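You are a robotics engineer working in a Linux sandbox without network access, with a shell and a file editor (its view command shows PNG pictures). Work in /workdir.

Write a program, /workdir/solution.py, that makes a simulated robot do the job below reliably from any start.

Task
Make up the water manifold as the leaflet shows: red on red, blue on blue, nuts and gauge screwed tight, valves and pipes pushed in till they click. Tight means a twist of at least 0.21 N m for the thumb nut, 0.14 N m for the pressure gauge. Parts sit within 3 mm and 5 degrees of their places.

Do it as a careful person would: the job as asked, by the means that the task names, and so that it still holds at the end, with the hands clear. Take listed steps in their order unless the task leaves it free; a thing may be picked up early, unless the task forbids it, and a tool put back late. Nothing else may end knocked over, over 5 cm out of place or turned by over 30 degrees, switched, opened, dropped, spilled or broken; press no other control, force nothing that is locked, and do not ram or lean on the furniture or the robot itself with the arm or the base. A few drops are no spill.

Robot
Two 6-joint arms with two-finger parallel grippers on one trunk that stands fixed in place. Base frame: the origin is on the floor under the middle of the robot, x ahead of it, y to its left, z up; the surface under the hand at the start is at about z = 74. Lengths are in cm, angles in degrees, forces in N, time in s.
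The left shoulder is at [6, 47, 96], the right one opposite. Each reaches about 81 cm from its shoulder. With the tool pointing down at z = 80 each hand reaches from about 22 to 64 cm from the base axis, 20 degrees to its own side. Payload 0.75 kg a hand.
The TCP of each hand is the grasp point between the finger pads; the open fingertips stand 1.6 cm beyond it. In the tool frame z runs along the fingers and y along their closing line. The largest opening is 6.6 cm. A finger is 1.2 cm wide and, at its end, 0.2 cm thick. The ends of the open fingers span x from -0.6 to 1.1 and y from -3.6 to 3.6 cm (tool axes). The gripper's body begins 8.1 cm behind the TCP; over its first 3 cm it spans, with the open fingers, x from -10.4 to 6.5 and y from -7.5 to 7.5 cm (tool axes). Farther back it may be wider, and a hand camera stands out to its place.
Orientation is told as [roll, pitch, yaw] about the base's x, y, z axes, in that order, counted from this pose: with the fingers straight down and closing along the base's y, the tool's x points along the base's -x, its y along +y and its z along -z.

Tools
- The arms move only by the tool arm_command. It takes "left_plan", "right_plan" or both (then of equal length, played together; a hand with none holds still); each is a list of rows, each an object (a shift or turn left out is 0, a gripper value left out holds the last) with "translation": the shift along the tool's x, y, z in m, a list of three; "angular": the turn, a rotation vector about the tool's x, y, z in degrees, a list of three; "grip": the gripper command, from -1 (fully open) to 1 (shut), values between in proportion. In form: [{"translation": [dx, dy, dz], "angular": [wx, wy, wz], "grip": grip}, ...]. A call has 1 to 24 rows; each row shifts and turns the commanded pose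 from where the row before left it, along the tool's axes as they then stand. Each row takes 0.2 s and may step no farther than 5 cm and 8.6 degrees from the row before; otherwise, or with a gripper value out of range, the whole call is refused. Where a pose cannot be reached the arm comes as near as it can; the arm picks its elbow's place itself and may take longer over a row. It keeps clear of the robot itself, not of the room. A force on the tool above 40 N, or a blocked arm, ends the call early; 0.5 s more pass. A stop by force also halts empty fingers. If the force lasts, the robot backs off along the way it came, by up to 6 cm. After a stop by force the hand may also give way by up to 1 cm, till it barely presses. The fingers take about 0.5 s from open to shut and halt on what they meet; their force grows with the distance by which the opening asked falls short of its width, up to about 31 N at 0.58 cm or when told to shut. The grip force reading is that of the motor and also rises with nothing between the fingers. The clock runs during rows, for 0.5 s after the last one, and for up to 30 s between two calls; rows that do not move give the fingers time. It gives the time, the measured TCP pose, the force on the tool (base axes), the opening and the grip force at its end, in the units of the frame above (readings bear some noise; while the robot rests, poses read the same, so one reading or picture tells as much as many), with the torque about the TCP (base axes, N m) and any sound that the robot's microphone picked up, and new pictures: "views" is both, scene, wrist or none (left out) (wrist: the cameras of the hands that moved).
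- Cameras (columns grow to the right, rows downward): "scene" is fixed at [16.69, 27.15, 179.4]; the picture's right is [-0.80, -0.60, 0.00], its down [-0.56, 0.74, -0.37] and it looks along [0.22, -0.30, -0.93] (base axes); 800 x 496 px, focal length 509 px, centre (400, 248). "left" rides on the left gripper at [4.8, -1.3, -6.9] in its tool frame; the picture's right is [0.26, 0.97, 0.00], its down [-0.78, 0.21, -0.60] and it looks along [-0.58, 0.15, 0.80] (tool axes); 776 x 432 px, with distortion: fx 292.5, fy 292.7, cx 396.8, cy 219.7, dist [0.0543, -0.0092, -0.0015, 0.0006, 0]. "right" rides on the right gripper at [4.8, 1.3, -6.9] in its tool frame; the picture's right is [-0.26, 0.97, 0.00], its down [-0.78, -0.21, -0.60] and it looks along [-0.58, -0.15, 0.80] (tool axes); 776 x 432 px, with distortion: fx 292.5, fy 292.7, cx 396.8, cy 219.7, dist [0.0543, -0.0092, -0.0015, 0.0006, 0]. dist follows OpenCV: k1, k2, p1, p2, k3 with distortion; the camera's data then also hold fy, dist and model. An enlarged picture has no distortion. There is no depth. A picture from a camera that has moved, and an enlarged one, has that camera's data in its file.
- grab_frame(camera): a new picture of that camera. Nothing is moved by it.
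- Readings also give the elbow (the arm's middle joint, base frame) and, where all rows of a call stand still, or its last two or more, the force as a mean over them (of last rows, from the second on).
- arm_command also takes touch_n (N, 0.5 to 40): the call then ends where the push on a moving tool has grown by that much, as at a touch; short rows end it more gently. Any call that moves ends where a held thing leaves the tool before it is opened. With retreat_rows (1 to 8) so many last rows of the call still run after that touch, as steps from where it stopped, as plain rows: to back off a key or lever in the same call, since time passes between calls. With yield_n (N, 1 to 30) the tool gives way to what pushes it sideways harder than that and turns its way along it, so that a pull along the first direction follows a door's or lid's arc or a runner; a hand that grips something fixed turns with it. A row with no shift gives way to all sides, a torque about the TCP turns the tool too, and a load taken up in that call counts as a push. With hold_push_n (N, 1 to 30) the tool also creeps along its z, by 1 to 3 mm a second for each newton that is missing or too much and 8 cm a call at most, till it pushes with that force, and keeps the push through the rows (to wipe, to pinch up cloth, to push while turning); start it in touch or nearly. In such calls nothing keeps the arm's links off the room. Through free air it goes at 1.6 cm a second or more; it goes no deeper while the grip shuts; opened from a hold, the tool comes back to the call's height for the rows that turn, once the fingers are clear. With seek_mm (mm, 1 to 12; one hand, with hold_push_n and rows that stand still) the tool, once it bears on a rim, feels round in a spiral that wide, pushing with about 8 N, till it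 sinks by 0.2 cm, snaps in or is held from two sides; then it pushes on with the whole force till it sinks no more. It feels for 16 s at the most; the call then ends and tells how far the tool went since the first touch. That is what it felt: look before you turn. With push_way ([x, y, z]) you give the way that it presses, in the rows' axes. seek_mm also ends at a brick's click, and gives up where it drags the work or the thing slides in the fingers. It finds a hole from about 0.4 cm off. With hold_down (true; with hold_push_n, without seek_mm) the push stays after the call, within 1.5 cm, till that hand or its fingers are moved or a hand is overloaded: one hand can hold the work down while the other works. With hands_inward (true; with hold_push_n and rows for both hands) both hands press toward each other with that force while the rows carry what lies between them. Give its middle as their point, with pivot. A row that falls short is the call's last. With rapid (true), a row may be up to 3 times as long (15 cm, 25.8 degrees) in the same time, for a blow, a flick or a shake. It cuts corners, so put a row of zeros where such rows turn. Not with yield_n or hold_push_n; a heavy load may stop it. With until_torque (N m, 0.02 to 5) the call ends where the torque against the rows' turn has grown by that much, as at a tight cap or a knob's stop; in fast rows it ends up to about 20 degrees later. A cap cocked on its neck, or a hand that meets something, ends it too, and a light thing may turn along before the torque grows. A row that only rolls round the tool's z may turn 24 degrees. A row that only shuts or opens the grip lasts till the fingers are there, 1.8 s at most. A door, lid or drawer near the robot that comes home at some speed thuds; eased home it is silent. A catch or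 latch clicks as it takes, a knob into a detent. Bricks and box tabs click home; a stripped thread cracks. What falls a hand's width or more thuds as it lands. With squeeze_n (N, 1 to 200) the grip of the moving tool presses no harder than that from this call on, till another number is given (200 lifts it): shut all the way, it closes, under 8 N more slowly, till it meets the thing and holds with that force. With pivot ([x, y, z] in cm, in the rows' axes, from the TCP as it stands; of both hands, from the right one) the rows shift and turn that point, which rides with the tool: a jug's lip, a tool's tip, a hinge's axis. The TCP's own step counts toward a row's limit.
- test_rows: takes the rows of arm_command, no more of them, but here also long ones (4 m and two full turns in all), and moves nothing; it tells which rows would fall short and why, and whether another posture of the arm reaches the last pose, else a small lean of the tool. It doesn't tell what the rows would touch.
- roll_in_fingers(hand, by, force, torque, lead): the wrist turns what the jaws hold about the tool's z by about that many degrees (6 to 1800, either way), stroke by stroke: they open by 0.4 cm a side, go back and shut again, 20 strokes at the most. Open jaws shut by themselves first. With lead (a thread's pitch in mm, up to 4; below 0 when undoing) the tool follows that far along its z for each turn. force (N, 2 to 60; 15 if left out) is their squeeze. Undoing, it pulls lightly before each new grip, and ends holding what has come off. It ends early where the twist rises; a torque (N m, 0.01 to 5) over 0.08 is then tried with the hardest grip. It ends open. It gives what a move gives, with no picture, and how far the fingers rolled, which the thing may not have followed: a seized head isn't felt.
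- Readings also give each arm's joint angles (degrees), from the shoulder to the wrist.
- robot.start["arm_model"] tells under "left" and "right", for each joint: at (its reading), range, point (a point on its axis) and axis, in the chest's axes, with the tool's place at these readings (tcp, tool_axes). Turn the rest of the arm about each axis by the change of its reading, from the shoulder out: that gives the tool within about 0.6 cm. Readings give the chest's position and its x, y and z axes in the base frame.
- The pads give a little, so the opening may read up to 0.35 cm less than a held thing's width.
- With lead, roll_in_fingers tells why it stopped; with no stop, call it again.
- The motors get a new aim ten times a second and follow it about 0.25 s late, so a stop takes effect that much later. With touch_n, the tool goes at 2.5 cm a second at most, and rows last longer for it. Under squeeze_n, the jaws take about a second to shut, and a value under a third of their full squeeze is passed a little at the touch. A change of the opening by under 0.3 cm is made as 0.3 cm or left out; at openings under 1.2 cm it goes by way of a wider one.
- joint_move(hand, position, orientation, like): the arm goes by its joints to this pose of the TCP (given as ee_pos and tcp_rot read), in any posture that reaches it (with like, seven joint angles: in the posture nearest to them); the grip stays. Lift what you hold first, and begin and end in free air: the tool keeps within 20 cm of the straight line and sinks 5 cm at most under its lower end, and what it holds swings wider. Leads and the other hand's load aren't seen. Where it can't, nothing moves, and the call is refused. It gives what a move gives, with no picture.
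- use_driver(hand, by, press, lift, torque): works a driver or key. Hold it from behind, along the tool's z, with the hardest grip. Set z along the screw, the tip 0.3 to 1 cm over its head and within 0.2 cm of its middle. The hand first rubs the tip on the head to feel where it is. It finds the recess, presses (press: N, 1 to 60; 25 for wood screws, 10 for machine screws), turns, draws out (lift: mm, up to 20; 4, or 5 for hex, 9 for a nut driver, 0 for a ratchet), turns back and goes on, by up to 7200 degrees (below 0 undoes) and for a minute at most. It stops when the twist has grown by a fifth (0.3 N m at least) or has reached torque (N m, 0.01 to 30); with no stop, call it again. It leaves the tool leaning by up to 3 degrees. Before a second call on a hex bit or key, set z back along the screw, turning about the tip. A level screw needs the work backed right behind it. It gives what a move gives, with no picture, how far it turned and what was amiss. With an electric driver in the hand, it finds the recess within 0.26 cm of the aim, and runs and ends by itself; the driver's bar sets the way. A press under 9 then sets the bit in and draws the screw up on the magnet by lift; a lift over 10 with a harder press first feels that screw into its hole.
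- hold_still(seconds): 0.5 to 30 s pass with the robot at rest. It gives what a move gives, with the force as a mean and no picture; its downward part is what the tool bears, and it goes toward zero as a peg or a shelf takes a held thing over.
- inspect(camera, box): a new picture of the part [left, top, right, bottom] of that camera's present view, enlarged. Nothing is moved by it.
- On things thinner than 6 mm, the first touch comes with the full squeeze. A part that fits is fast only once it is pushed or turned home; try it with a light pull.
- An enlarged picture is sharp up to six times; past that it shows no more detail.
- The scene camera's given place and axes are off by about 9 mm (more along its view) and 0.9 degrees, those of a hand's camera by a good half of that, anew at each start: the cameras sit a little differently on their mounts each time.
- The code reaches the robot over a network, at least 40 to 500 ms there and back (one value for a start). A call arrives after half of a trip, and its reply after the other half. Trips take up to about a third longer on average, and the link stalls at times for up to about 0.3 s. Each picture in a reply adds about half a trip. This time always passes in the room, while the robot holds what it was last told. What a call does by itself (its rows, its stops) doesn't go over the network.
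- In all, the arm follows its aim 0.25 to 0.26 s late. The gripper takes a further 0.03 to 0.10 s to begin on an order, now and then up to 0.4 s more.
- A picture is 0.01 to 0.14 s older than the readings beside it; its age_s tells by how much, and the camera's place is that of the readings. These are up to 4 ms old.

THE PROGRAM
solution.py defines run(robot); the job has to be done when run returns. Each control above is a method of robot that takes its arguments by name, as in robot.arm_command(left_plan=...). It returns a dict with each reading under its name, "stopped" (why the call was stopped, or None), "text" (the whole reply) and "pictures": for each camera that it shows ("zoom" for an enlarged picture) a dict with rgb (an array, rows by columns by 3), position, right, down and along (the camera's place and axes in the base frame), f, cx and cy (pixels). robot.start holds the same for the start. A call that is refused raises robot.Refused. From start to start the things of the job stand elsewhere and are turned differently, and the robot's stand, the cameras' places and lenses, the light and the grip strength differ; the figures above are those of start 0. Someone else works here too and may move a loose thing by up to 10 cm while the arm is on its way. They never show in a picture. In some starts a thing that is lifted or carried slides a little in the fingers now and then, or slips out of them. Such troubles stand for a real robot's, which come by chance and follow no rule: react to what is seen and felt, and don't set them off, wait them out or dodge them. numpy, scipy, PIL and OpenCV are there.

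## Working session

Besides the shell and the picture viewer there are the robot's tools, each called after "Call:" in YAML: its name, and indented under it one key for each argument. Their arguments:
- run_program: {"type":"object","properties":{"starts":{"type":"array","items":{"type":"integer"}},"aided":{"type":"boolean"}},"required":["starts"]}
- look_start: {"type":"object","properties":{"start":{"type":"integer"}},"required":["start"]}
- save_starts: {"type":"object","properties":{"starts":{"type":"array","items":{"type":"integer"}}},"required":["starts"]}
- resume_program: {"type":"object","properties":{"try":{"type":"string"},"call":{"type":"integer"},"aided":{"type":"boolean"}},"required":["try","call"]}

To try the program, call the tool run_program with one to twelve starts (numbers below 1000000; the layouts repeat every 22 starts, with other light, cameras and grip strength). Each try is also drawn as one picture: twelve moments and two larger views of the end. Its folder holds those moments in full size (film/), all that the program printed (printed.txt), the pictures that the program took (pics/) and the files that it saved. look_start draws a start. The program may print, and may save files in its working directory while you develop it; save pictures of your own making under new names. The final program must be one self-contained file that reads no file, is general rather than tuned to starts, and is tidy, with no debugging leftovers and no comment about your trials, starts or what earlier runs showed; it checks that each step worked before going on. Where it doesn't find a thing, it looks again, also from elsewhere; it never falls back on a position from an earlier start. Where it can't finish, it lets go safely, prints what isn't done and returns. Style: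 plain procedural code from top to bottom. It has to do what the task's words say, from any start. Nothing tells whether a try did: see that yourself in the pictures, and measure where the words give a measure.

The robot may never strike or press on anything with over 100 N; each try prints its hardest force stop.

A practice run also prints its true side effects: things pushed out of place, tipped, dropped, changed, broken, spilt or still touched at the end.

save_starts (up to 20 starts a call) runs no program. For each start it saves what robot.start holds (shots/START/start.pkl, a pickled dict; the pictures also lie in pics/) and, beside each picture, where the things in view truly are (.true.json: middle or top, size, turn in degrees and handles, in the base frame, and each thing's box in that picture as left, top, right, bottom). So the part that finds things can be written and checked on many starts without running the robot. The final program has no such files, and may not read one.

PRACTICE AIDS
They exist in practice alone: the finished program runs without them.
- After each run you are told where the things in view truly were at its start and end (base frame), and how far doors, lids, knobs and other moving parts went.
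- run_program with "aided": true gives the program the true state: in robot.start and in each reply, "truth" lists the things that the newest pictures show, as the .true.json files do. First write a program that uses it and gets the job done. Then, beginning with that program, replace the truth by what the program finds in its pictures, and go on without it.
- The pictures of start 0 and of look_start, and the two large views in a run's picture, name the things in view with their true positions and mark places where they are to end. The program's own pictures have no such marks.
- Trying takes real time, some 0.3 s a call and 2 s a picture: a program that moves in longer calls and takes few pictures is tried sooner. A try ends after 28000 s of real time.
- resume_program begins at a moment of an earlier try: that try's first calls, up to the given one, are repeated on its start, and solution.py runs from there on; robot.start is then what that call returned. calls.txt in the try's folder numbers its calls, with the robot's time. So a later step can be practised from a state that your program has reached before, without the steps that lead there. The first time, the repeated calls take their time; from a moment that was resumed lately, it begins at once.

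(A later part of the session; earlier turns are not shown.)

```bash
cd /workdir && cat src/a_geom.py src/d_parts.py src/g_room.py
```

```text
"""Assembles the water manifold of the leaflet with two arms.

Every part has a small solid model. The models are fitted to the edges in the pictures: in the scene camera to
find the parts, in the hand cameras to find where the hand and the part in it truly are. Lengths are in cm.
"""
from functools import cache
from itertools import product, takewhile
from types import SimpleNamespace as Record

import cv2
import numpy as np
from numpy.linalg import inv as inverse, norm
from scipy.interpolate import interpn
from scipy.optimize import linear_sum_assignment
from scipy.sparse import csr_matrix
from scipy.sparse.csgraph import dijkstra
from scipy.spatial import ConvexHull
from scipy.spatial.transform import Rotation

# ---------------------------------------------------------------- poses

X, Y, Z = np.eye(3)


def unit(v):
    return np.asarray(v, float) / norm(v, axis=-1, keepdims=True)


def turn(vector):
    """Rotation matrix of a rotation vector in degrees."""
    return cv2.Rodrigues(np.radians(np.asarray(vector, float)))[0]


def turn_vector(rotation):
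    return Rotation.from_matrix(rotation).as_rotvec(degrees=True)


def pose(position=(0, 0, 0), rotation=np.eye(3)):
    matrix = np.eye(4)
    matrix[:3, :3], matrix[:3, 3] = rotation, position
    return matrix


def flat_pose(x, y, z, yaw=0.0):
    return pose((x, y, z), turn(Z * yaw))


def apply(matrix, points):
    return np.asarray(points) @ matrix[:3, :3].T + matrix[:3, 3]


def shifted(matrix, shift):
    return pose(matrix[:3, 3] + shift, matrix[:3, :3])


def twist_pose(twist):
    return pose(twist[:3], turn(twist[3:]))


def pose_twist(matrix):
    return np.r_[matrix[:3, 3], turn_vector(matrix[:3, :3])]


def about(frame, twist):
    """The move that shifts and turns things by a twist that is given in the frame's axes."""
    return frame @ twist_pose(twist) @ inverse(frame)


def azimuth_of(vector):
    return np.degrees(np.arctan2(vector[1], vector[0]))


def yaw_of(matrix):
    return azimuth_of(matrix[:, 0])


def wrap(angle, period=360.0):
    return (angle + period / 2) % period - period / 2


def angle_between(a, b):
    return np.degrees(np.arccos(np.clip(unit(a) @ unit(b), -1, 1)))


def gap(a, b):
    """Distance and angle between two poses."""
    return norm(a[:3, 3] - b[:3, 3]), norm(turn_vector(a[:3, :3].T @ b[:3, :3]))


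# ---------------------------------------------------------------- the kit and the hand

TABLE, TRAY_HEIGHT, BOARD_HEIGHT = 74.0, 2.4, 2.0
STUD_X, ROW_Y, STUD_TOP, BLOCK_HEIGHT = 12.8, 5.5, 8.7, 4.1
PORT_X, GAUGE_X, PORT_TOP, GAUGE_PORT_TOP, VALVE_TOP, SOCKET_DEPTH = (-2.9, 2.9, 8.7), -8.7, 6.0, 5.2, 7.6, 2.0
HANDLE_DIP = 16.0
SIDE = {RED: -1, BLUE: 1}
SUNK = {'valve': 2.0, 'pipe': 2.1, 'gauge': 1.0}
BASES = ('board', 'tray', 'leaflet')
TIGHT = {'nut': 0.21, 'gauge': 0.14}
NAMES = {RED: 'red ', BLUE: 'blue ', None: ''}


def socket(bottom, top, at=(0, 0, 0)):
    return lathe([(1.2, bottom, BRASS), (1.2, top - 0.55, SILVER), (1.27, top - 0.55, SILVER), (1.27, top - 0.12, SILVER),
                  (1.2, top - 0.12, BRASS), (1.2, top, BRASS), (0.95, top, BRASS), (0.8, top - 0.15, BORE),
                  (0.8, top - SOCKET_DEPTH, BORE), (0, top - SOCKET_DEPTH, BORE)], at)


def dark_hole(radius, x, y, top):
    return lathe([(radius, top + 0.01, HOLE), (0, top + 0.01, HOLE)], (x, y, 0))


def board_solids(_):
    top = BOARD_HEIGHT
    solids = [box((-16.5, 16.5), (-10, 10), (0, top), WOOD)]
    solids += [box((-10, 10), (side * 3.125, side * 7.875), (top, top + 0.02), colour) for colour, side in SIDE.items()]
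    for x in (-STUD_X, STUD_X):
        solids += [lathe([(0.35, top, ANY), (0.35, STUD_TOP - 1.35, STEEL), (0.38, STUD_TOP - 1.3, STEEL),
                          (0.38, STUD_TOP - 0.2, STEEL), (0.27, STUD_TOP, STEEL), (0, STUD_TOP, STEEL)], (x, 0, 0)),
                   prism(polygon(6, 0.68), top, top + 0.6, ANY, (x, 0, 0))]
        for y in (-ROW_Y, ROW_Y):
            for side in (-1, 1):
                solids += [box((x - 1.52, x + 1.52), (y + side * 1.67, y + side * 2.0), (top, top + 0.94), BLACK),
                           box((x + side * 1.18, x + side * 1.52), (y - 2.0, y + 2.0), (top, top + 0.94), BLACK)]
    return solids


def header_solids(colour):
    axis = (0, 0, 2.6)
    solids = [lathe([(1.2, -11.75, COPPER), (1.2, 11.75, COPPER)], axis, ALONG_X),
              lathe([(1.1, 13.85, colour), (1.1, 16.1, colour), (0, 16.1, colour)], axis, ALONG_X),
              prism(polygon(6, 1.25, 30), -14.7, -13.85, BRASS, axis, ALONG_X)]
    for x in (-STUD_X, STUD_X):
        solids += [box((x - 1.06, x + 1.06), (-1.55, 1.55), (0, BLOCK_HEIGHT), colour),
                   lathe([(0.3, BLOCK_HEIGHT, colour), (0.3, 4.6, colour), (0.15, 4.8, colour), (0, 4.8, colour)], (x, 0, 0))]
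    solids += [socket(3.2, PORT_TOP, (x, 0, 0)) for x in PORT_X]
    if colour == RED:
        return solids + [prism(polygon(6, 1.1, 30), 3.4, 5.1, BRASS, (GAUGE_X, 0, 0))]
    top = GAUGE_PORT_TOP
    return solids + [lathe([(1.07, 3.2, BRASS), (1.07, top, BRASS), (0.77, top, BRASS), (0.65, top - 0.12, BORE),
                            (0.65, top - 1.2, BORE), (0, top - 1.2, BORE)], (GAUGE_X, 0, 0))]


def valve_solids(colour):
    return [lathe([(0, 0, COPPER), (0.75, 0, COPPER), (0.75, 2.0, COPPER)]), prism(polygon(6, 1.2), 2.0, 3.2, BRASS),
            lathe([(1.2, 3.2, BRASS), (1.2, 3.64, colour), (1.2, 4.55, BRASS)]), socket(4.55, VALVE_TOP),
            box((-0.6, 0.6), (-2.42, -1.95), (2.68, 5.9), colour),
            lathe([(0.3, -1.95, BRASS), (0.3, -1.1, BRASS)], (0, 0, 3.9), ALONG_Y)]


def pipe_solids(colour):
    return [lathe([(0, 0, colour), (0.75, 0, colour), (0.75, 8.86, WHITE), (0.92, 8.86, WHITE), (0.92, 10, WHITE), (0, 10, WHITE)])]


def nut_solids(_):
    return [lathe([(0.42, 0, BRASS), (0.85, 0, BRASS), (0.85, 0.5, BLACK), (1.51, 0.5, BLACK), (1.51, 1.55, BLACK),
                   (1.39, 1.7, BLACK), (0, 1.7, BLACK)]), dark_hole(0.42, 0, 0, -0.02)]


def bar_solids(_):
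    holes = ((0.4, -ROW_Y), (0.46, 0), (0.4, ROW_Y))
    return [box((-1.2, 1.2), (-6.8, 6.8), (0, 1.2), STEEL)] + [dark_hole(r, 0, y, top) for r, y in holes for top in (-0.02, 1.2)]


def gauge_solids(_):
    return [lathe([(0, 0, BRASS), (0.58, 0, BRASS), (0.58, 1.0, BRASS), (0.8, 1.0, BRASS), (0.8, 2.2, BLACK),
                   (2.4, 2.2, BLACK), (2.4, 4.15, BLACK), (2.18, 4.25, WHITE), (0, 4.25, WHITE)])]


def tray_slots(colour):
    """Where a tray holds its parts, seen from its header's place: kind, pose, and whether it is a hole."""
    side, top = SIDE[colour], TRAY_HEIGHT
    slots = [('header', flat_pose(0, 0, top), False), ('bar', flat_pose(7.7, side * 11.5, top), False),
             ('nut', flat_pose(14, side * 9, top), False)]
    for x in (-12, -5.5, 1):
        slots += [('valve', flat_pose(x, side * 17, 0.4, -90), True), ('pipe', flat_pose(x, side * 10, 0.3), True)]
    return slots + [('gauge', flat_pose(14, side * 17, top - 1.0), True)] * (colour == BLUE)


def tray_solids(colour):
    holes = [dark_hole(0.65 if kind == 'gauge' else 0.85, *slot[:2, 3], TRAY_HEIGHT)
             for kind, slot, hole in tray_slots(colour) if hole]
    return [box((-16.2, 16.8), (SIDE[colour] * -2.7, SIDE[colour] * 20.2), (0, TRAY_HEIGHT), WOOD)] + holes


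def leaflet_solids(_):
    return [prism(rectangle((0, 19), (-21, 21)), 0, 26, PAPER, top_outline=rectangle((15.3, 15.6), (-21, 21)))]


def table_solids(_):
    return [box((20, 110), (-85, 85), (-3, 0), WOOD)]


# A finger's cross-sections from its tip back: z, its least and greatest x, and its inner and outer face.
FINGER = np.array([(1.6, -0.16, 0.82, 0, 0.15), (-3.2, -1.89, 1.82, 0.46, 2.1), (-3.8, -2.1, 2.2, 0.52, 2.2),
                   (-4.6, -2.4, 3.0, 0.6, 2.6), (-5.9, -2.7, 3.0, 0.7, 2.6), (-8.1, -2.3, 2.5, 0.7, 2.6)])
PAD = np.array([0.2, 0, 0.7])


def finger_solids(side, tip_material=HAND):
    outlines = [rectangle(row[1:3], side * row[3:]) for row in FINGER]
    return [prism(outlines[i], FINGER[i, 0], FINGER[i + 1, 0], HAND if i else tip_material, top_outline=outlines[i + 1])
            for i in range(len(FINGER) - 1)]


SOLIDS = {'board': board_solids, 'header': header_solids, 'valve': valve_solids, 'pipe': pipe_solids, 'nut': nut_solids,
          'bar': bar_solids, 'gauge': gauge_solids, 'tray': tray_solids, 'leaflet': leaflet_solids, 'table': table_solids,
          'finger': finger_solids, 'fingertip': lambda side: finger_solids(side, BLACK)}


@cache
def shape_of(kind, colour):
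    return make_shape(SOLIDS[kind](colour))


def make_thing(kind, colour=None, at=np.eye(4)):
    """A thing in the room. It rests on its base, if it has one, and moves with that."""
    return Record(kind=kind, colour=colour, shape=shape_of(kind, colour), pose=at, attitude=np.eye(3), base=None,
                  depth=0.0, seat=None, lost=False)


def name_of(thing):
    return NAMES[thing.colour] + thing.kind


def centre_of(thing):
    return apply(thing.pose, (thing.shape.low + thing.shape.high) / 2)


def root_of(thing):
    return thing if thing.base is None else root_of(thing.base)


def is_lost(thing):
    return thing.lost or (thing.base is not None and is_lost(thing.base))


def lift_off(thing):
    """Notes that a thing no longer rests where it did."""
    if thing.seat:
        thing.seat.part, thing.seat.fast, thing.seat.done = None, False, False
    thing.base, thing.seat = None, None


def lose(thing):
    lift_off(thing)
    thing.lost = True


def come_to_rest(part, place):
    """Notes on what a part rests, how deep in it, and which way up."""
    part.base, part.depth, part.attitude, part.seat = place.base, place.depth, part.pose[:3, :3], place.seat
    if place.seat:
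        place.seat.part = part


def rolled_down(at):
    """A lying valve's pose once it has rolled till its handle touches the ground."""
    dip = np.degrees(np.arctan2(at[2, 1], abs(at[2, 0])))
    return at @ flat_pose(0, 0, 0, np.copysign(1, at[2, 0]) * (dip - HANDLE_DIP))


def of_kind(job, kind):
    return [thing for thing in job.things if thing.kind == kind]


def index_of(things, thing):
    return next(index for index, other in enumerate(things) if other is thing)


def without(things, left_out):
    return [thing for thing in things if not any(thing is other for other in left_out)]


# ---------------------------------------------------------------- free space

CELL = 0.25
# The boxes of the gripper's body in the tool's frame: rail, camera, motor block and wrist.
HAND_BOXES = (((-2.2, 2.2), (-7.5, 7.5), (-9.3, -6.7)), ((2.2, 6.3), (-2.3, 2.3), (-8.7, -6.5)),
              ((-10.4, -2), (-2.4, 2.4), (-13, -8.7)), ((-3.2, 3.2), (-3.2, 3.2), (-23, -9.3)))
# Balls round the hand (x, y, z in the tool's frame, and radius) that the robot keeps off its own stand.
GUARD_BALLS = np.array([(0, 0, 0, 7.3), (0, 0, -9, 9.3), (-8, 0, -11, 6.1), (0, 0, -20, 6.5)])


def box_corners(thing):
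    return apply(thing.pose, list(product(*zip(thing.shape.low, thing.shape.high))))


def make_room(things):
    """The things' heights as seen from above and, at each level, how far each spot lies beside what is higher."""
    things = [thing for thing in things if thing.kind != 'table']
    corners = np.concatenate([box_corners(thing) for thing in things] or [np.zeros((1, 3))])
    origin = np.r_[corners.min(0)[:2] - 5, TABLE]
    tops = np.full(((corners.max(0) + 5 - origin)[:2] / CELL).astype(int), TABLE)
    for thing in things:
        cells = ((box_corners(thing) - origin)[:, :2] / CELL).astype(int)
        x, y = np.mgrid[cells[:, 0].min():cells[:, 0].max() + 1, cells[:, 1].min():cells[:, 1].max() + 1].reshape(2, -1)
        eye = centre_of(thing) + Z * 400
        rays = unit(np.c_[origin[:2] + (np.c_[x, y] + 0.5) * CELL, np.full(len(x), eye[2] - 400)] - eye)
        tops[x, y] = np.maximum(tops[x, y], eye[2] + cast([thing], eye, rays)[0] * rays[:, 2])
    beside = [np.zeros(tops.shape, np.uint8)]
    for level in np.arange(TABLE, tops.max() + 2 * CELL, CELL):
        free = cv2.distanceTransform((tops < level + 0.05).astype(np.uint8), cv2.DIST_L2, 5)
        beside.append((np.clip(free, 0.5, 25) * 10 - 5).astype(np.uint8))
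    return Record(origin=origin, tops=tops, beside=np.array(beside))


def top_at(room, points):
    cells = np.clip(((points[..., :2] - room.origin[:2]) / CELL).astype(int), 0, np.array(room.tops.shape) - 1)
    return room.tops[cells[..., 0], cells[..., 1]]


def clearance(room, points, radii=0.0):
    """The least sideways gap between balls at these points and the things in the room; 0 or less where they touch."""
    cells = (points - room.origin) / CELL
    cells[..., 2] += 1 - radii / CELL
    x, y, z = (np.clip(cells[..., axis].astype(int), 0, size - 1) for axis, size in enumerate(np.roll(room.beside.shape, -1)))
    return (room.beside[z, x, y] * (CELL / 10) - radii).min(-1)


def spread_out(poses, points):
    """The points as they lie at each of the poses."""
    return points @ np.swapaxes(poses[..., :3, :3], -1, -2) + poses[..., None, :3, 3]


def finger_section(z):
    """The least and greatest x of a finger, and its inner and outer face, at these z."""
    return [np.interp(-z, -FINGER[:, 0], column) for column in FINGER[:, 1:].T]


@cache
def hand_balls():
    """Points all over the shut hand in the tool's frame, each with a radius and with the way it moves as the hand opens."""
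    rows = []
    for z in np.r_[np.arange(1.6, -2.0, -0.5), np.arange(-2.2, -7.5, -0.9)]:
        x0, x1, inner, outer = finger_section(z)
        rows += [(x, side * y, z, max(0, -0.05 * z), side / 2) for x in np.linspace(x0, x1, 4) for y in (inner, outer) for side in (-1, 1)]
    for limits in HAND_BOXES:
        axes = [np.linspace(low + 0.3, high - 0.3, int((high - low) / 1.9) + 2) for low, high in limits]
        rows += [(*point, 0.8, 0) for point in product(*axes) if any(value in axis[[0, -1]] for value, axis in zip(point, axes))]
    return np.array(rows)


def hand_clearance(room, tools, openings):
    """The gap between the room's things and the hand, at each of these tool poses."""
    balls = hand_balls()
    spread = tools[:, None, :3, 1] * np.reshape(openings, (-1, 1, 1)) * balls[:, 4:]
    return clearance(room, spread_out(tools, balls[:, :3]) + spread, balls[:, 3])


def arm_clearance(room, arm, tools, openings):
    """The gap between the room's things and the hand with its forearm."""
    wrists = tools[:, :3, 3] - HAND_LENGTH * tools[:, :3, 2]
    forearms = wrists[:, None] + unit(arm.shoulder - wrists)[:, None] * np.arange(0, 25, 4)[:, None]
    return np.minimum(hand_clearance(room, tools, openings), clearance(room, forearms, 3.5))


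def stand_clearance(arm, tools):
    """The gap between the hand and the robot's stand, which is a beam with a column under the shoulder."""
    x, y, z = np.moveaxis(spread_out(tools, GUARD_BALLS[:, :3]) - arm.shoulder, -1, 0)
    beam = np.hypot(np.maximum(x - 9.2, 0), np.maximum(z + 15.1, 0))
    column = np.hypot(np.maximum(np.hypot(x, y) - 7.2, 0), np.maximum(z + 6, 0))
    return (np.minimum(beam, column) - GUARD_BALLS[:, 3]).min(-1)


@cache
def skin_of(kind, colour):
    """Points all over a thing, in its own frame."""
    points = np.concatenate([outline_points(make_thing(kind, colour), eye)[0] for eye in 300 * np.eye(3)])
    return points[np.unique(np.round(points / 0.6), axis=0, return_index=True)[1]]
```

```bash
cd /workdir && cat src/h_hands.py src/b_arm_model.py
```

```text
# ---------------------------------------------------------------- where the hands truly are

OFFSETS, SAG, MOUNT, FRAME, LOCAL = slice(0, 6), slice(6, 8), slice(8, 14), slice(14, 20), slice(20, 26)
ERROR_SPREAD = np.array([1.0, 1.0, 1.2, 2.8, 1.5, 2.8, 0.3, 0.5, 0.3, 0.3, 0.5, 0.35, 0.35, 0.35,
                         1.2, 1.2, 0.5, 0.2, 0.2, 0.6, 0.07, 0.07, 0.07, 0.15, 0.15, 0.15])
# For each joint: how far its friction holds it back, how much that scatters, and how much a load changes it (degrees).
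PLAY, LAG_SCATTER = np.array([0.11, 1.15, 0.28, 0.12, 0.22, 0.12]), np.array([0.07, 0.12, 0.17, 0.12, 0.14, 0.13])
LAG_CHANGE = np.array([0.1, 1.2, 0.5, 0.2, 0.25, 0.1])
STIFFNESS = np.array([0.75, 2.3, 4.2, 1.36, 0.65, 0.18])  # N m per degree
TABLE_FRAME = pose((45, 0, TABLE))
OPEN, SEEN = 6.6, 0.45
FEET = {'header': [(-STUD_X, 0, 0), (STUD_X, 0, 0)], 'bar': [(0, -2, 0), (0, 2, 0)]}


class Setback(Exception):
    """A step did not work out."""


def read_pose(reply, name):
    return pose(reply[name + '_ee_pos'], Rotation.from_euler('xyz', reply[name + '_tcp_rot'], True).as_matrix() @ TOOL_DOWN)


def lag_doubt(share):
    return (share * LAG_CHANGE)[:, None, None] ** 2 * np.diag([1, 0.08])


def make_arm(start, name):
    """An arm: its readings, its commanded pose, its joints' friction and the errors of its readings."""
    shoulder, read = np.add(start['chest position'], start['arm_model'][name]['point'][1]), read_pose(start, name)
    return Record(name=name, side=np.sign(shoulder[1]), shoulder=shoulder, read=read, command=read,
                  joints=backward(shoulder, read)[0], width=start[name + '_gripper_width'],
                  mount=inverse(read) @ make_view(start['pictures'][name]).pose,
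                  bias=np.zeros(6), play=PLAY.copy(), lag_covariance=lag_doubt(1.0),
                  errors=np.zeros(len(ERROR_SPREAD)), covariance=np.diag(ERROR_SPREAD ** 2), held=None, hold=None,
                  origin=None, target=None, failures=[], has_bearings=False)


def joint_errors(joints, errors):
    """How far the joints stand from their readings: a fixed offset, and a sag that grows with the reach."""
    upper, forearm = np.sin(np.radians([joints[1] + UPPER_BEND, joints[1] + joints[2]]))
    return errors[OFFSETS] + np.r_[0, errors[SAG] * (1.5 * upper + forearm - 1.8, forearm - 1), 0, 0, 0]


def tool_at(arm, joints, errors):
    tool = forward(arm.shoulder, joints + joint_errors(joints, errors))[0]
    return about(TABLE_FRAME, errors[FRAME]) @ tool @ twist_pose(errors[LOCAL])


def tool_pose(arm):
    return tool_at(arm, arm.joints, arm.errors)


def camera_pose(arm, errors):
    return tool_at(arm, arm.joints, errors) @ arm.mount @ twist_pose(errors[MOUNT])


def true_joints(arm, tools):
    """The true joint angles that bring the tool to these poses, and the reach that is left."""
    return backward(arm.shoulder, inverse(about(TABLE_FRAME, arm.errors[FRAME])) @ tools @ inverse(twist_pose(arm.errors[LOCAL])))


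def joints_to_read(arm, tool):
    joints = true_joints(arm, tool)[0]
    return joints - joint_errors(joints, arm.errors)


def take_readings(job, reply):
    job.heard += str(reply.get('heard') or '')
    for arm in job.arms:
        arm.read, arm.width = read_pose(reply, arm.name), reply[arm.name + '_gripper_width']
        before, arm.joints = arm.joints, backward(arm.shoulder, arm.read)[0]
        fading = np.ones(len(arm.errors))
        fading[LOCAL] = np.exp(-norm(arm.joints - before) / 30)
        arm.errors = arm.errors * fading
        arm.covariance = arm.covariance * np.outer(fading, fading) + np.diag((1 - fading ** 2) * ERROR_SPREAD ** 2)
        if arm.held:
            arm.held.pose = tool_pose(arm) @ arm.hold


def learn_errors(arm, view, camera, frame, things, freedoms, others, wide):
    """Fits the things to a hand camera's view and corrects the arm's errors by it (a Kalman filter).

    camera gives that camera's pose among the things for any errors.
    """
    view.pose = camera(arm.errors)
    nudged = [camera(arm.errors + 0.01 * nudge) @ inverse(view.pose) for nudge in np.eye(len(arm.errors))]
    slope = np.array([pose_twist(inverse(frame) @ move @ frame) / 0.01 for move in nudged]).T
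    expected = slope @ arm.covariance @ slope.T
    unsure = bool((np.sqrt(np.diag(expected)) > np.repeat([0.2, 0.4], 3)).any())
    result = fit(view, things, [freedom(things, frame, np.linalg.cholesky(expected))] + freedoms, others, [0] * unsure + wide)
    result.good = result.count > 60 and result.share > SEEN
    if result.good:
        gain = arm.covariance @ slope.T @ inverse(expected)
        left = 0.9 * result.covariance + 0.1 * inverse(inverse(expected) + np.diag([1e2] * 3 + [25.0] * 3))
        arm.errors = arm.errors + gain @ pose_twist(inverse(frame) @ inverse(result.moves[0]) @ frame)
        arm.covariance = arm.covariance + gain @ (left - expected) @ gain.T
        view.pose = inverse(result.moves[0]) @ view.pose
    return result


def fingers_of(arm, tool, kind='finger'):
    return [make_thing(kind, side, tool @ pose(Y * side * arm.width / 2)) for side in (-1, 1)]


def hand_view(job, arm):
    return make_view(send(job, arm, [arm.command], views='wrist')['pictures'][arm.name])


def calibrate_camera(job, arm):
    """Finds how the hand camera sits on its mount from the fingertips in its picture."""
    tips = fingers_of(arm, np.eye(4), 'fingertip')
    return learn_errors(arm, hand_view(job, arm), lambda errors: arm.mount @ twist_pose(errors[MOUNT]), np.eye(4),
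                        tips, [], [], []).good


def standing(job):
    return [thing for thing in without(job.things, [arm.held for arm in job.arms]) if not is_lost(thing)]


def group_of(job, thing):
    """The thing and all that rests on it."""
    resting = without([other for other in job.things if other.base is thing], [arm.held for arm in job.arms])
    return [thing] + [member for other in resting for member in group_of(job, other)]


def room_without(job, thing):
    return make_room(without(standing(job), group_of(job, thing)))


def top_down(job):
    """The things on the table, each before those that rest on it."""
    return [member for thing in standing(job) if thing.base is None for member in group_of(job, thing) if member.kind != 'table']


def move_group(job, thing, move):
    for member in group_of(job, thing):
        member.pose = move @ member.pose


def slack_of(thing):
    """How far a thing may lie from where it was seen last: shifts and turns about its middle."""
    if thing.kind in (*BASES, 'header', 'bar'):
        return np.array([0.25, 0.25, 0, 0, 0, 2.0 if thing.kind == 'bar' else 0.6])
    if thing.pose[2, 2] < 0.9:
        return np.array([0.3, 0.3, 0.05, 3.0, 3.0, 3.0])
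    tilt, rise = 0.8 * (thing.kind != 'nut'), 0.1 * bool(thing.seat and not thing.seat.done)
    return np.array([0.25, 0.25, rise, tilt, tilt, 5.0 * (thing.kind == 'valve')])


def look(job, arm, focus=()):
    """Takes a picture with the hand camera and corrects the hand's pose by it, and the places of the things in focus.

    focus lists things with their slack, each before those that rest on it. Gives the view with the share of all
    edges that were found, and with that share for each thing in focus.
    """
    view, things, tool = hand_view(job, arm), standing(job), tool_pose(arm)
    arm.covariance[LOCAL, LOCAL] += np.diag(ERROR_SPREAD[LOCAL] ** 2) / 3
    loose, slacks = top_down(job), {id(thing): slack for thing, slack in focus}
    freedoms = [freedom(group_of(job, thing), pose(centre_of(thing)), slacks.get(id(thing), 0.35 * slack_of(thing)))
                for thing in loose]
    result = learn_errors(arm, view, lambda errors: camera_pose(arm, errors), tool, things, freedoms,
                          fingers_of(arm, tool) + [arm.held] * bool(arm.held), [1 + index_of(loose, thing) for thing, _ in focus])
    if arm.held:
        arm.held.pose = tool_pose(arm) @ arm.hold
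    debug('look', result.count, result.share, base_twist(tool, tool_pose(arm)))  #dbg
    snap(view, [Record(shape=t.shape, pose=inverse(result.moves[0]) @ p) for t, p in zip(things, result.poses)], fingers_of(arm, tool_pose(arm)) + [arm.held] * bool(arm.held))  #dbg
    view.share, view.shares = result.share * result.good, []
    for thing, _ in focus:
        group = [index_of(things, other) for other in group_of(job, thing)]
        count = result.counts[group].sum()
        view.shares.append(result.shares[group] @ result.counts[group] / count if result.good and count >= 15 else 0.0)
        found = inverse(result.moves[0]) @ result.poses[group[0]]
        debug('  focus', thing.kind, count, view.shares[-1], base_twist(thing.pose, found))  #dbg
        if min(view.shares) > SEEN:
            move_group(job, thing, found @ inverse(thing.pose))
    return view


def see_held(job, arm, view, slack=1.0):
    """Finds how the part sits between the fingers; gives the share of its edges that were found."""
    tool, part = tool_pose(arm), arm.held
    view.pose = camera_pose(arm, arm.errors)
    spread = np.c_[np.diag([0.15, 0.03, 0.15, 0.5, 2.5, 0.5]), np.r_[0, 0, 0, 2.5 * arm.hold[:3, :3] @ GRIP[part.kind][2]]]
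    spread = np.linalg.cholesky(spread @ spread.T) * slack
    result = fit(view, [part], [freedom([part], tool @ pose(PAD), spread)], standing(job) + fingers_of(arm, tool), [0])
    share = result.share * (result.count >= 15)
    debug('held', result.count, share, pose_twist(inverse(tool @ pose(PAD)) @ result.moves[0] @ tool @ pose(PAD)))  #dbg
    if share > SEEN:
        part.pose, arm.hold = result.poses[0], inverse(tool) @ result.poses[0]
    snap(view, [part], standing(job) + fingers_of(arm, tool), 'h')  #dbg
    return share


# ---------------------------------------------------------------- moving the hands

def forget_command(arm):
    """Goes on from the measured pose after the robot has changed the commanded one by itself."""
    arm.command, arm.bias, arm.lag_covariance = arm.read, np.zeros(6), lag_doubt(1.0) + np.diag([0.3, 0])


def send(job, arm, commands, grip=None, **options):
    """Plays commanded poses as rows, till their end or a stop."""
    rows = []
    for command in commands:
        twist = base_twist(arm.command, command)
        count = int(max(norm(twist[:3]) / 4.9, norm(twist[3:]) / 8.4) / (3 if options.get('rapid') else 1)) + 1
        for _ in range(count):
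            before, arm.command = arm.command, twisted(arm.command, twist / count)
            step = pose_twist(inverse(before) @ arm.command)
            rows.append({'translation': (step[:3] / 100).tolist(), 'angular': step[3:].tolist()})
    if grip is not None:
        rows[0]['grip'] = grip
    for first in range(0, len(rows), 24):
        reply = job.robot.arm_command(**{arm.name + '_plan': rows[first:first + 24]}, **options)
        take_readings(job, reply)
        reply['short'] = bool(reply['stopped']) or any('out of reach' in key for key in reply)
        if reply['short']:
            forget_command(arm)
            break
    return reply


def joint_lag(arm):
    return backward(arm.shoulder, arm.command)[0] - arm.joints


def follow(job, arm, path, free=True, **options):
    """Moves through joint readings. Each joint is commanded ahead by as much as its friction holds it back."""
    start, way, commands = arm.joints, np.zeros(6), []
    for before, joints in zip([start, *path], path):
        way = np.clip(way + (joints - before) / 0.12, -1, 1)
        commands.append(forward(arm.shoulder, np.clip(joints + arm.bias + way * arm.play, JOINT_LOW, JOINT_HIGH))[0])
    reply = send(job, arm, commands + commands[-1:], **options)
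    arm.lag_covariance = arm.lag_covariance + lag_doubt(min(0.05 + np.abs(arm.joints - start).max() / 40, 1))
    if free and not reply['short']:
        debug('  lag', arm.name[0], arm.joints.round(0), way.round(0), joint_lag(arm), arm.bias, arm.held and arm.held.kind)  #dbg
        learn_lag(arm, way)
    return reply


def learn_lag(arm, way):
    """Corrects each joint's sag and friction by how far it stayed behind its command (a Kalman filter)."""
    slope = np.c_[np.ones(6), way] * (np.abs(way) > 0.9)[:, None]
    across = np.einsum('jab,jb->ja', arm.lag_covariance, slope)
    gain = across / ((across * slope).sum(1) + LAG_SCATTER ** 2)[:, None]
    change = gain * (joint_lag(arm) - arm.bias - way * arm.play)[:, None]
    arm.bias, arm.play = arm.bias + change[:, 0], np.clip(arm.play + change[:, 1], 0.4 * PLAY, 2 * PLAY)
    arm.lag_covariance = arm.lag_covariance - gain[:, :, None] * across[:, None]


def eased(count):
    """Fractions of a way that start and end gently."""
    return 0.5 - 0.5 * np.cos(np.pi * np.arange(1, count + 1) / count)


def glide(job, arm, goal, step=1.5, **options):
    """Moves the tool along a straight line."""
    start = tool_pose(arm)
    twist = base_twist(start, goal)
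    count = int(max(norm(twist[:3]) / step, norm(twist[3:]) / (3 * step))) + 1
    return follow(job, arm, [joints_to_read(arm, twisted(start, twist * share)) for share in eased(count)], **options)


def miss_of(arm, goal):
    """How far the hand, or the foot of the part in it, is from a goal in cm; height and turn count for less."""
    tool, points = tool_pose(arm), apply(arm.hold, FEET.get(arm.held.kind, [(0, 0, 0)])) if arm.held else PAD[None]
    offsets = (apply(tool, points) - apply(goal, points)) * (1, 1, 0.4)
    return np.hypot(norm(offsets, axis=1).max(), gap(tool, goal)[1] / 15)


def settle(job, arm, goal, tolerance):
    """Glides to a goal and corrects what the readings show to be missing."""
    for _ in range(4):
        if miss_of(arm, goal) < tolerance:
            break
        glide(job, arm, goal)
        debug('  settle', miss_of(arm, goal), base_twist(goal, tool_pose(arm)))  #dbg


def grip_for(width):
    return float(np.clip(1 - 2 * width / OPEN, -1, 1))


def set_opening(job, arm, width, **options):
    return send(job, arm, [arm.command], grip=grip_for(width), **options)


def raised(arm, tool, rise):
    """The tool's pose so much higher, drawn in toward the shoulder as far as the reach asks."""
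    wrist = tool[:3, 3] - HAND_LENGTH * tool[:3, 2] - arm.shoulder
    allowed = np.sqrt(max(max(norm(wrist), 56) ** 2 - (wrist[2] + rise) ** 2, 400))
    return shifted(tool, np.r_[min(allowed - norm(wrist[:2]), 0) * unit(wrist[:2]), rise])


def load_clearance(room, arm, tools, opening):
    """The gap between the room's things and the hand with what it holds."""
    gaps = arm_clearance(room, arm, tools, opening)
    if arm.held:
        gaps = np.minimum(gaps, clearance(room, spread_out(tools @ arm.hold, skin_of(arm.held.kind, arm.held.colour)), 0.2))
    return gaps


def paced(path, tools):
    """A path of joint readings cut into rows that start and end gently."""
    lengths = np.r_[0, np.cumsum([max(np.divide(gap(a, b), (3.0, 7.5))) + 1e-6 for a, b in zip(tools, tools[1:])])]
    count = int(lengths[-1]) + 4
    speeds = np.minimum(np.minimum(np.arange(count), np.arange(count)[::-1]) + 0.5, 3)
    return np.array([np.interp(np.cumsum(speeds) / speeds.sum() * lengths[-1], lengths, column) for column in path.T]).T


def way_over(room, arm, goal):
    """The lowest way up, across and down to a tool pose that keeps well clear of the room's things."""
    start = tool_pose(arm)
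    for height in max(start[2, 3], goal[2, 3]) + np.arange(0, 33, 3.0):
        up, down = (np.unwrap([joints_to_read(arm, raised(arm, end, rise)) for rise in np.linspace(0, height - end[2, 3], 8)],
                              period=360, axis=0) for end in (start, goal))
        path = np.clip(np.r_[up, np.linspace(up[-1], down[-1], 40), down[::-1]], JOINT_LOW + 2, JOINT_HIGH - 2)
        tools = np.array([tool_at(arm, joints, arm.errors) for joints in path])
        gaps = load_clearance(room, arm, tools, arm.width)
        if load_clearance(room, arm, pose(Z * -2.0) @ tools[8:-8], arm.width).min() > 2.0 and gaps.min() > min(gaps[0], gaps[-1], 1) - 0.3:
            return paced(path, tools)
    raise Setback('no clear way for the arm was found')


def still_held(arm):
    if arm.held and arm.width < min(width_for(arm.held.kind, inverse(arm.hold)), GRIP[arm.held.kind][0]) - 0.6:
        part, arm.held = arm.held, None
        lose(part)
        raise Setback(f'the {name_of(part)} slipped out of the fingers')


def travel(job, arm, goal):
    room = make_room(standing(job))
    for _ in range(3):
        reply = follow(job, arm, way_over(room, arm, goal))
        still_held(arm)
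        if not reply['short']:
            return
    raise Setback('the arm was stopped on its way')


def parking_pose(arm):
    azimuth = 60 * arm.side
    return pose(arm.shoulder + turn(Z * azimuth) @ (18, 0, 5), tool_rotation(azimuth))


def park(job, arm):
    if gap(tool_pose(arm), parking_pose(arm))[0] > 6:
        travel(job, arm, parking_pose(arm))
    arm.target = None


# ---------------------------------------------------------------- the arm's geometry

TOOL_DOWN = np.diag([-1.0, 1.0, -1.0])
JOINT_LOW, JOINT_HIGH = np.array([-175, -104, 2, -175, -105, -175]), np.array([175, 70, 178, 175, 126, 175])
UPPER_ARM, UPPER_BEND, FOREARM, HAND_LENGTH = 30.6, 11.3, 30.0, 20.0


def tool_rotation(azimuth, lean=0.0):
    """The tool pointing down, its camera behind it as seen along the azimuth, and its tip leaning that way."""
    return turn(Z * azimuth) @ turn(Y * -lean) @ TOOL_DOWN


def forward(shoulder, joints):
    """The tool's pose at these joint angles, and a point and the direction of each joint's axis."""
    frame, points, axes = pose(shoulder), [], []
    bends = joints + np.array([0, UPPER_BEND, -UPPER_BEND, 0, 0, 0])
    for axis, angle, length in zip((Z, Y, Y, Z, Y, Z), bends, (0, UPPER_ARM, FOREARM, 0, HAND_LENGTH, 0)):
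        points.append(frame[:3, 3])
        axes.append(frame[:3, :3] @ axis)
        frame = frame @ pose(rotation=turn(axis * angle)) @ pose(Z * length)
    return frame, np.array(points), np.array(axes)


def jacobian(shoulder, joints):
    """The tool's shift and turn, in the base's axes, for one degree of each joint."""
    tool, points, axes = forward(shoulder, joints)
    return np.r_[np.radians(np.cross(axes, tool[:3, 3] - points)).T, axes.T]


def backward(shoulder, tools):
    """Joint angles (elbow up, wrist not flipped) for one tool pose or many, and the reach that is left."""
    wrist = tools[..., :3, 3] - HAND_LENGTH * tools[..., :3, 2] - shoulder
    away = norm(wrist, axis=-1)
    waist = np.arctan2(wrist[..., 1], wrist[..., 0])
    elbow = np.arccos(np.clip((away ** 2 - UPPER_ARM ** 2 - FOREARM ** 2) / (2 * UPPER_ARM * FOREARM), -1, 1))
    upper = np.arccos(wrist[..., 2] / away) - np.arctan2(FOREARM * np.sin(elbow), UPPER_ARM + FOREARM * np.cos(elbow))
    forearm = Rotation.from_euler('ZY', np.stack([waist, upper + elbow], -1).reshape(-1, 2)).inv().as_matrix()
    rest = forearm.reshape(*waist.shape, 3, 3) @ tools[..., :3, :3]
    angles = np.stack([waist, upper, elbow, np.arctan2(rest[..., 1, 2], rest[..., 0, 2]),
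                       np.arccos(np.clip(rest[..., 2, 2], -1, 1)), np.arctan2(rest[..., 2, 1], -rest[..., 2, 0])], -1)
    return np.degrees(angles) - np.array([0, UPPER_BEND, -UPPER_BEND, 0, 0, 0]), UPPER_ARM + FOREARM - away


def base_twist(start, end):
    """The shift and turn from one pose to another, in the base's axes."""
    return np.r_[end[:3, 3] - start[:3, 3], turn_vector(end[:3, :3] @ start[:3, :3].T)]


def twisted(matrix, twist):
    return pose(matrix[:3, 3] + twist[:3], turn(twist[3:]) @ matrix[:3, :3])
```

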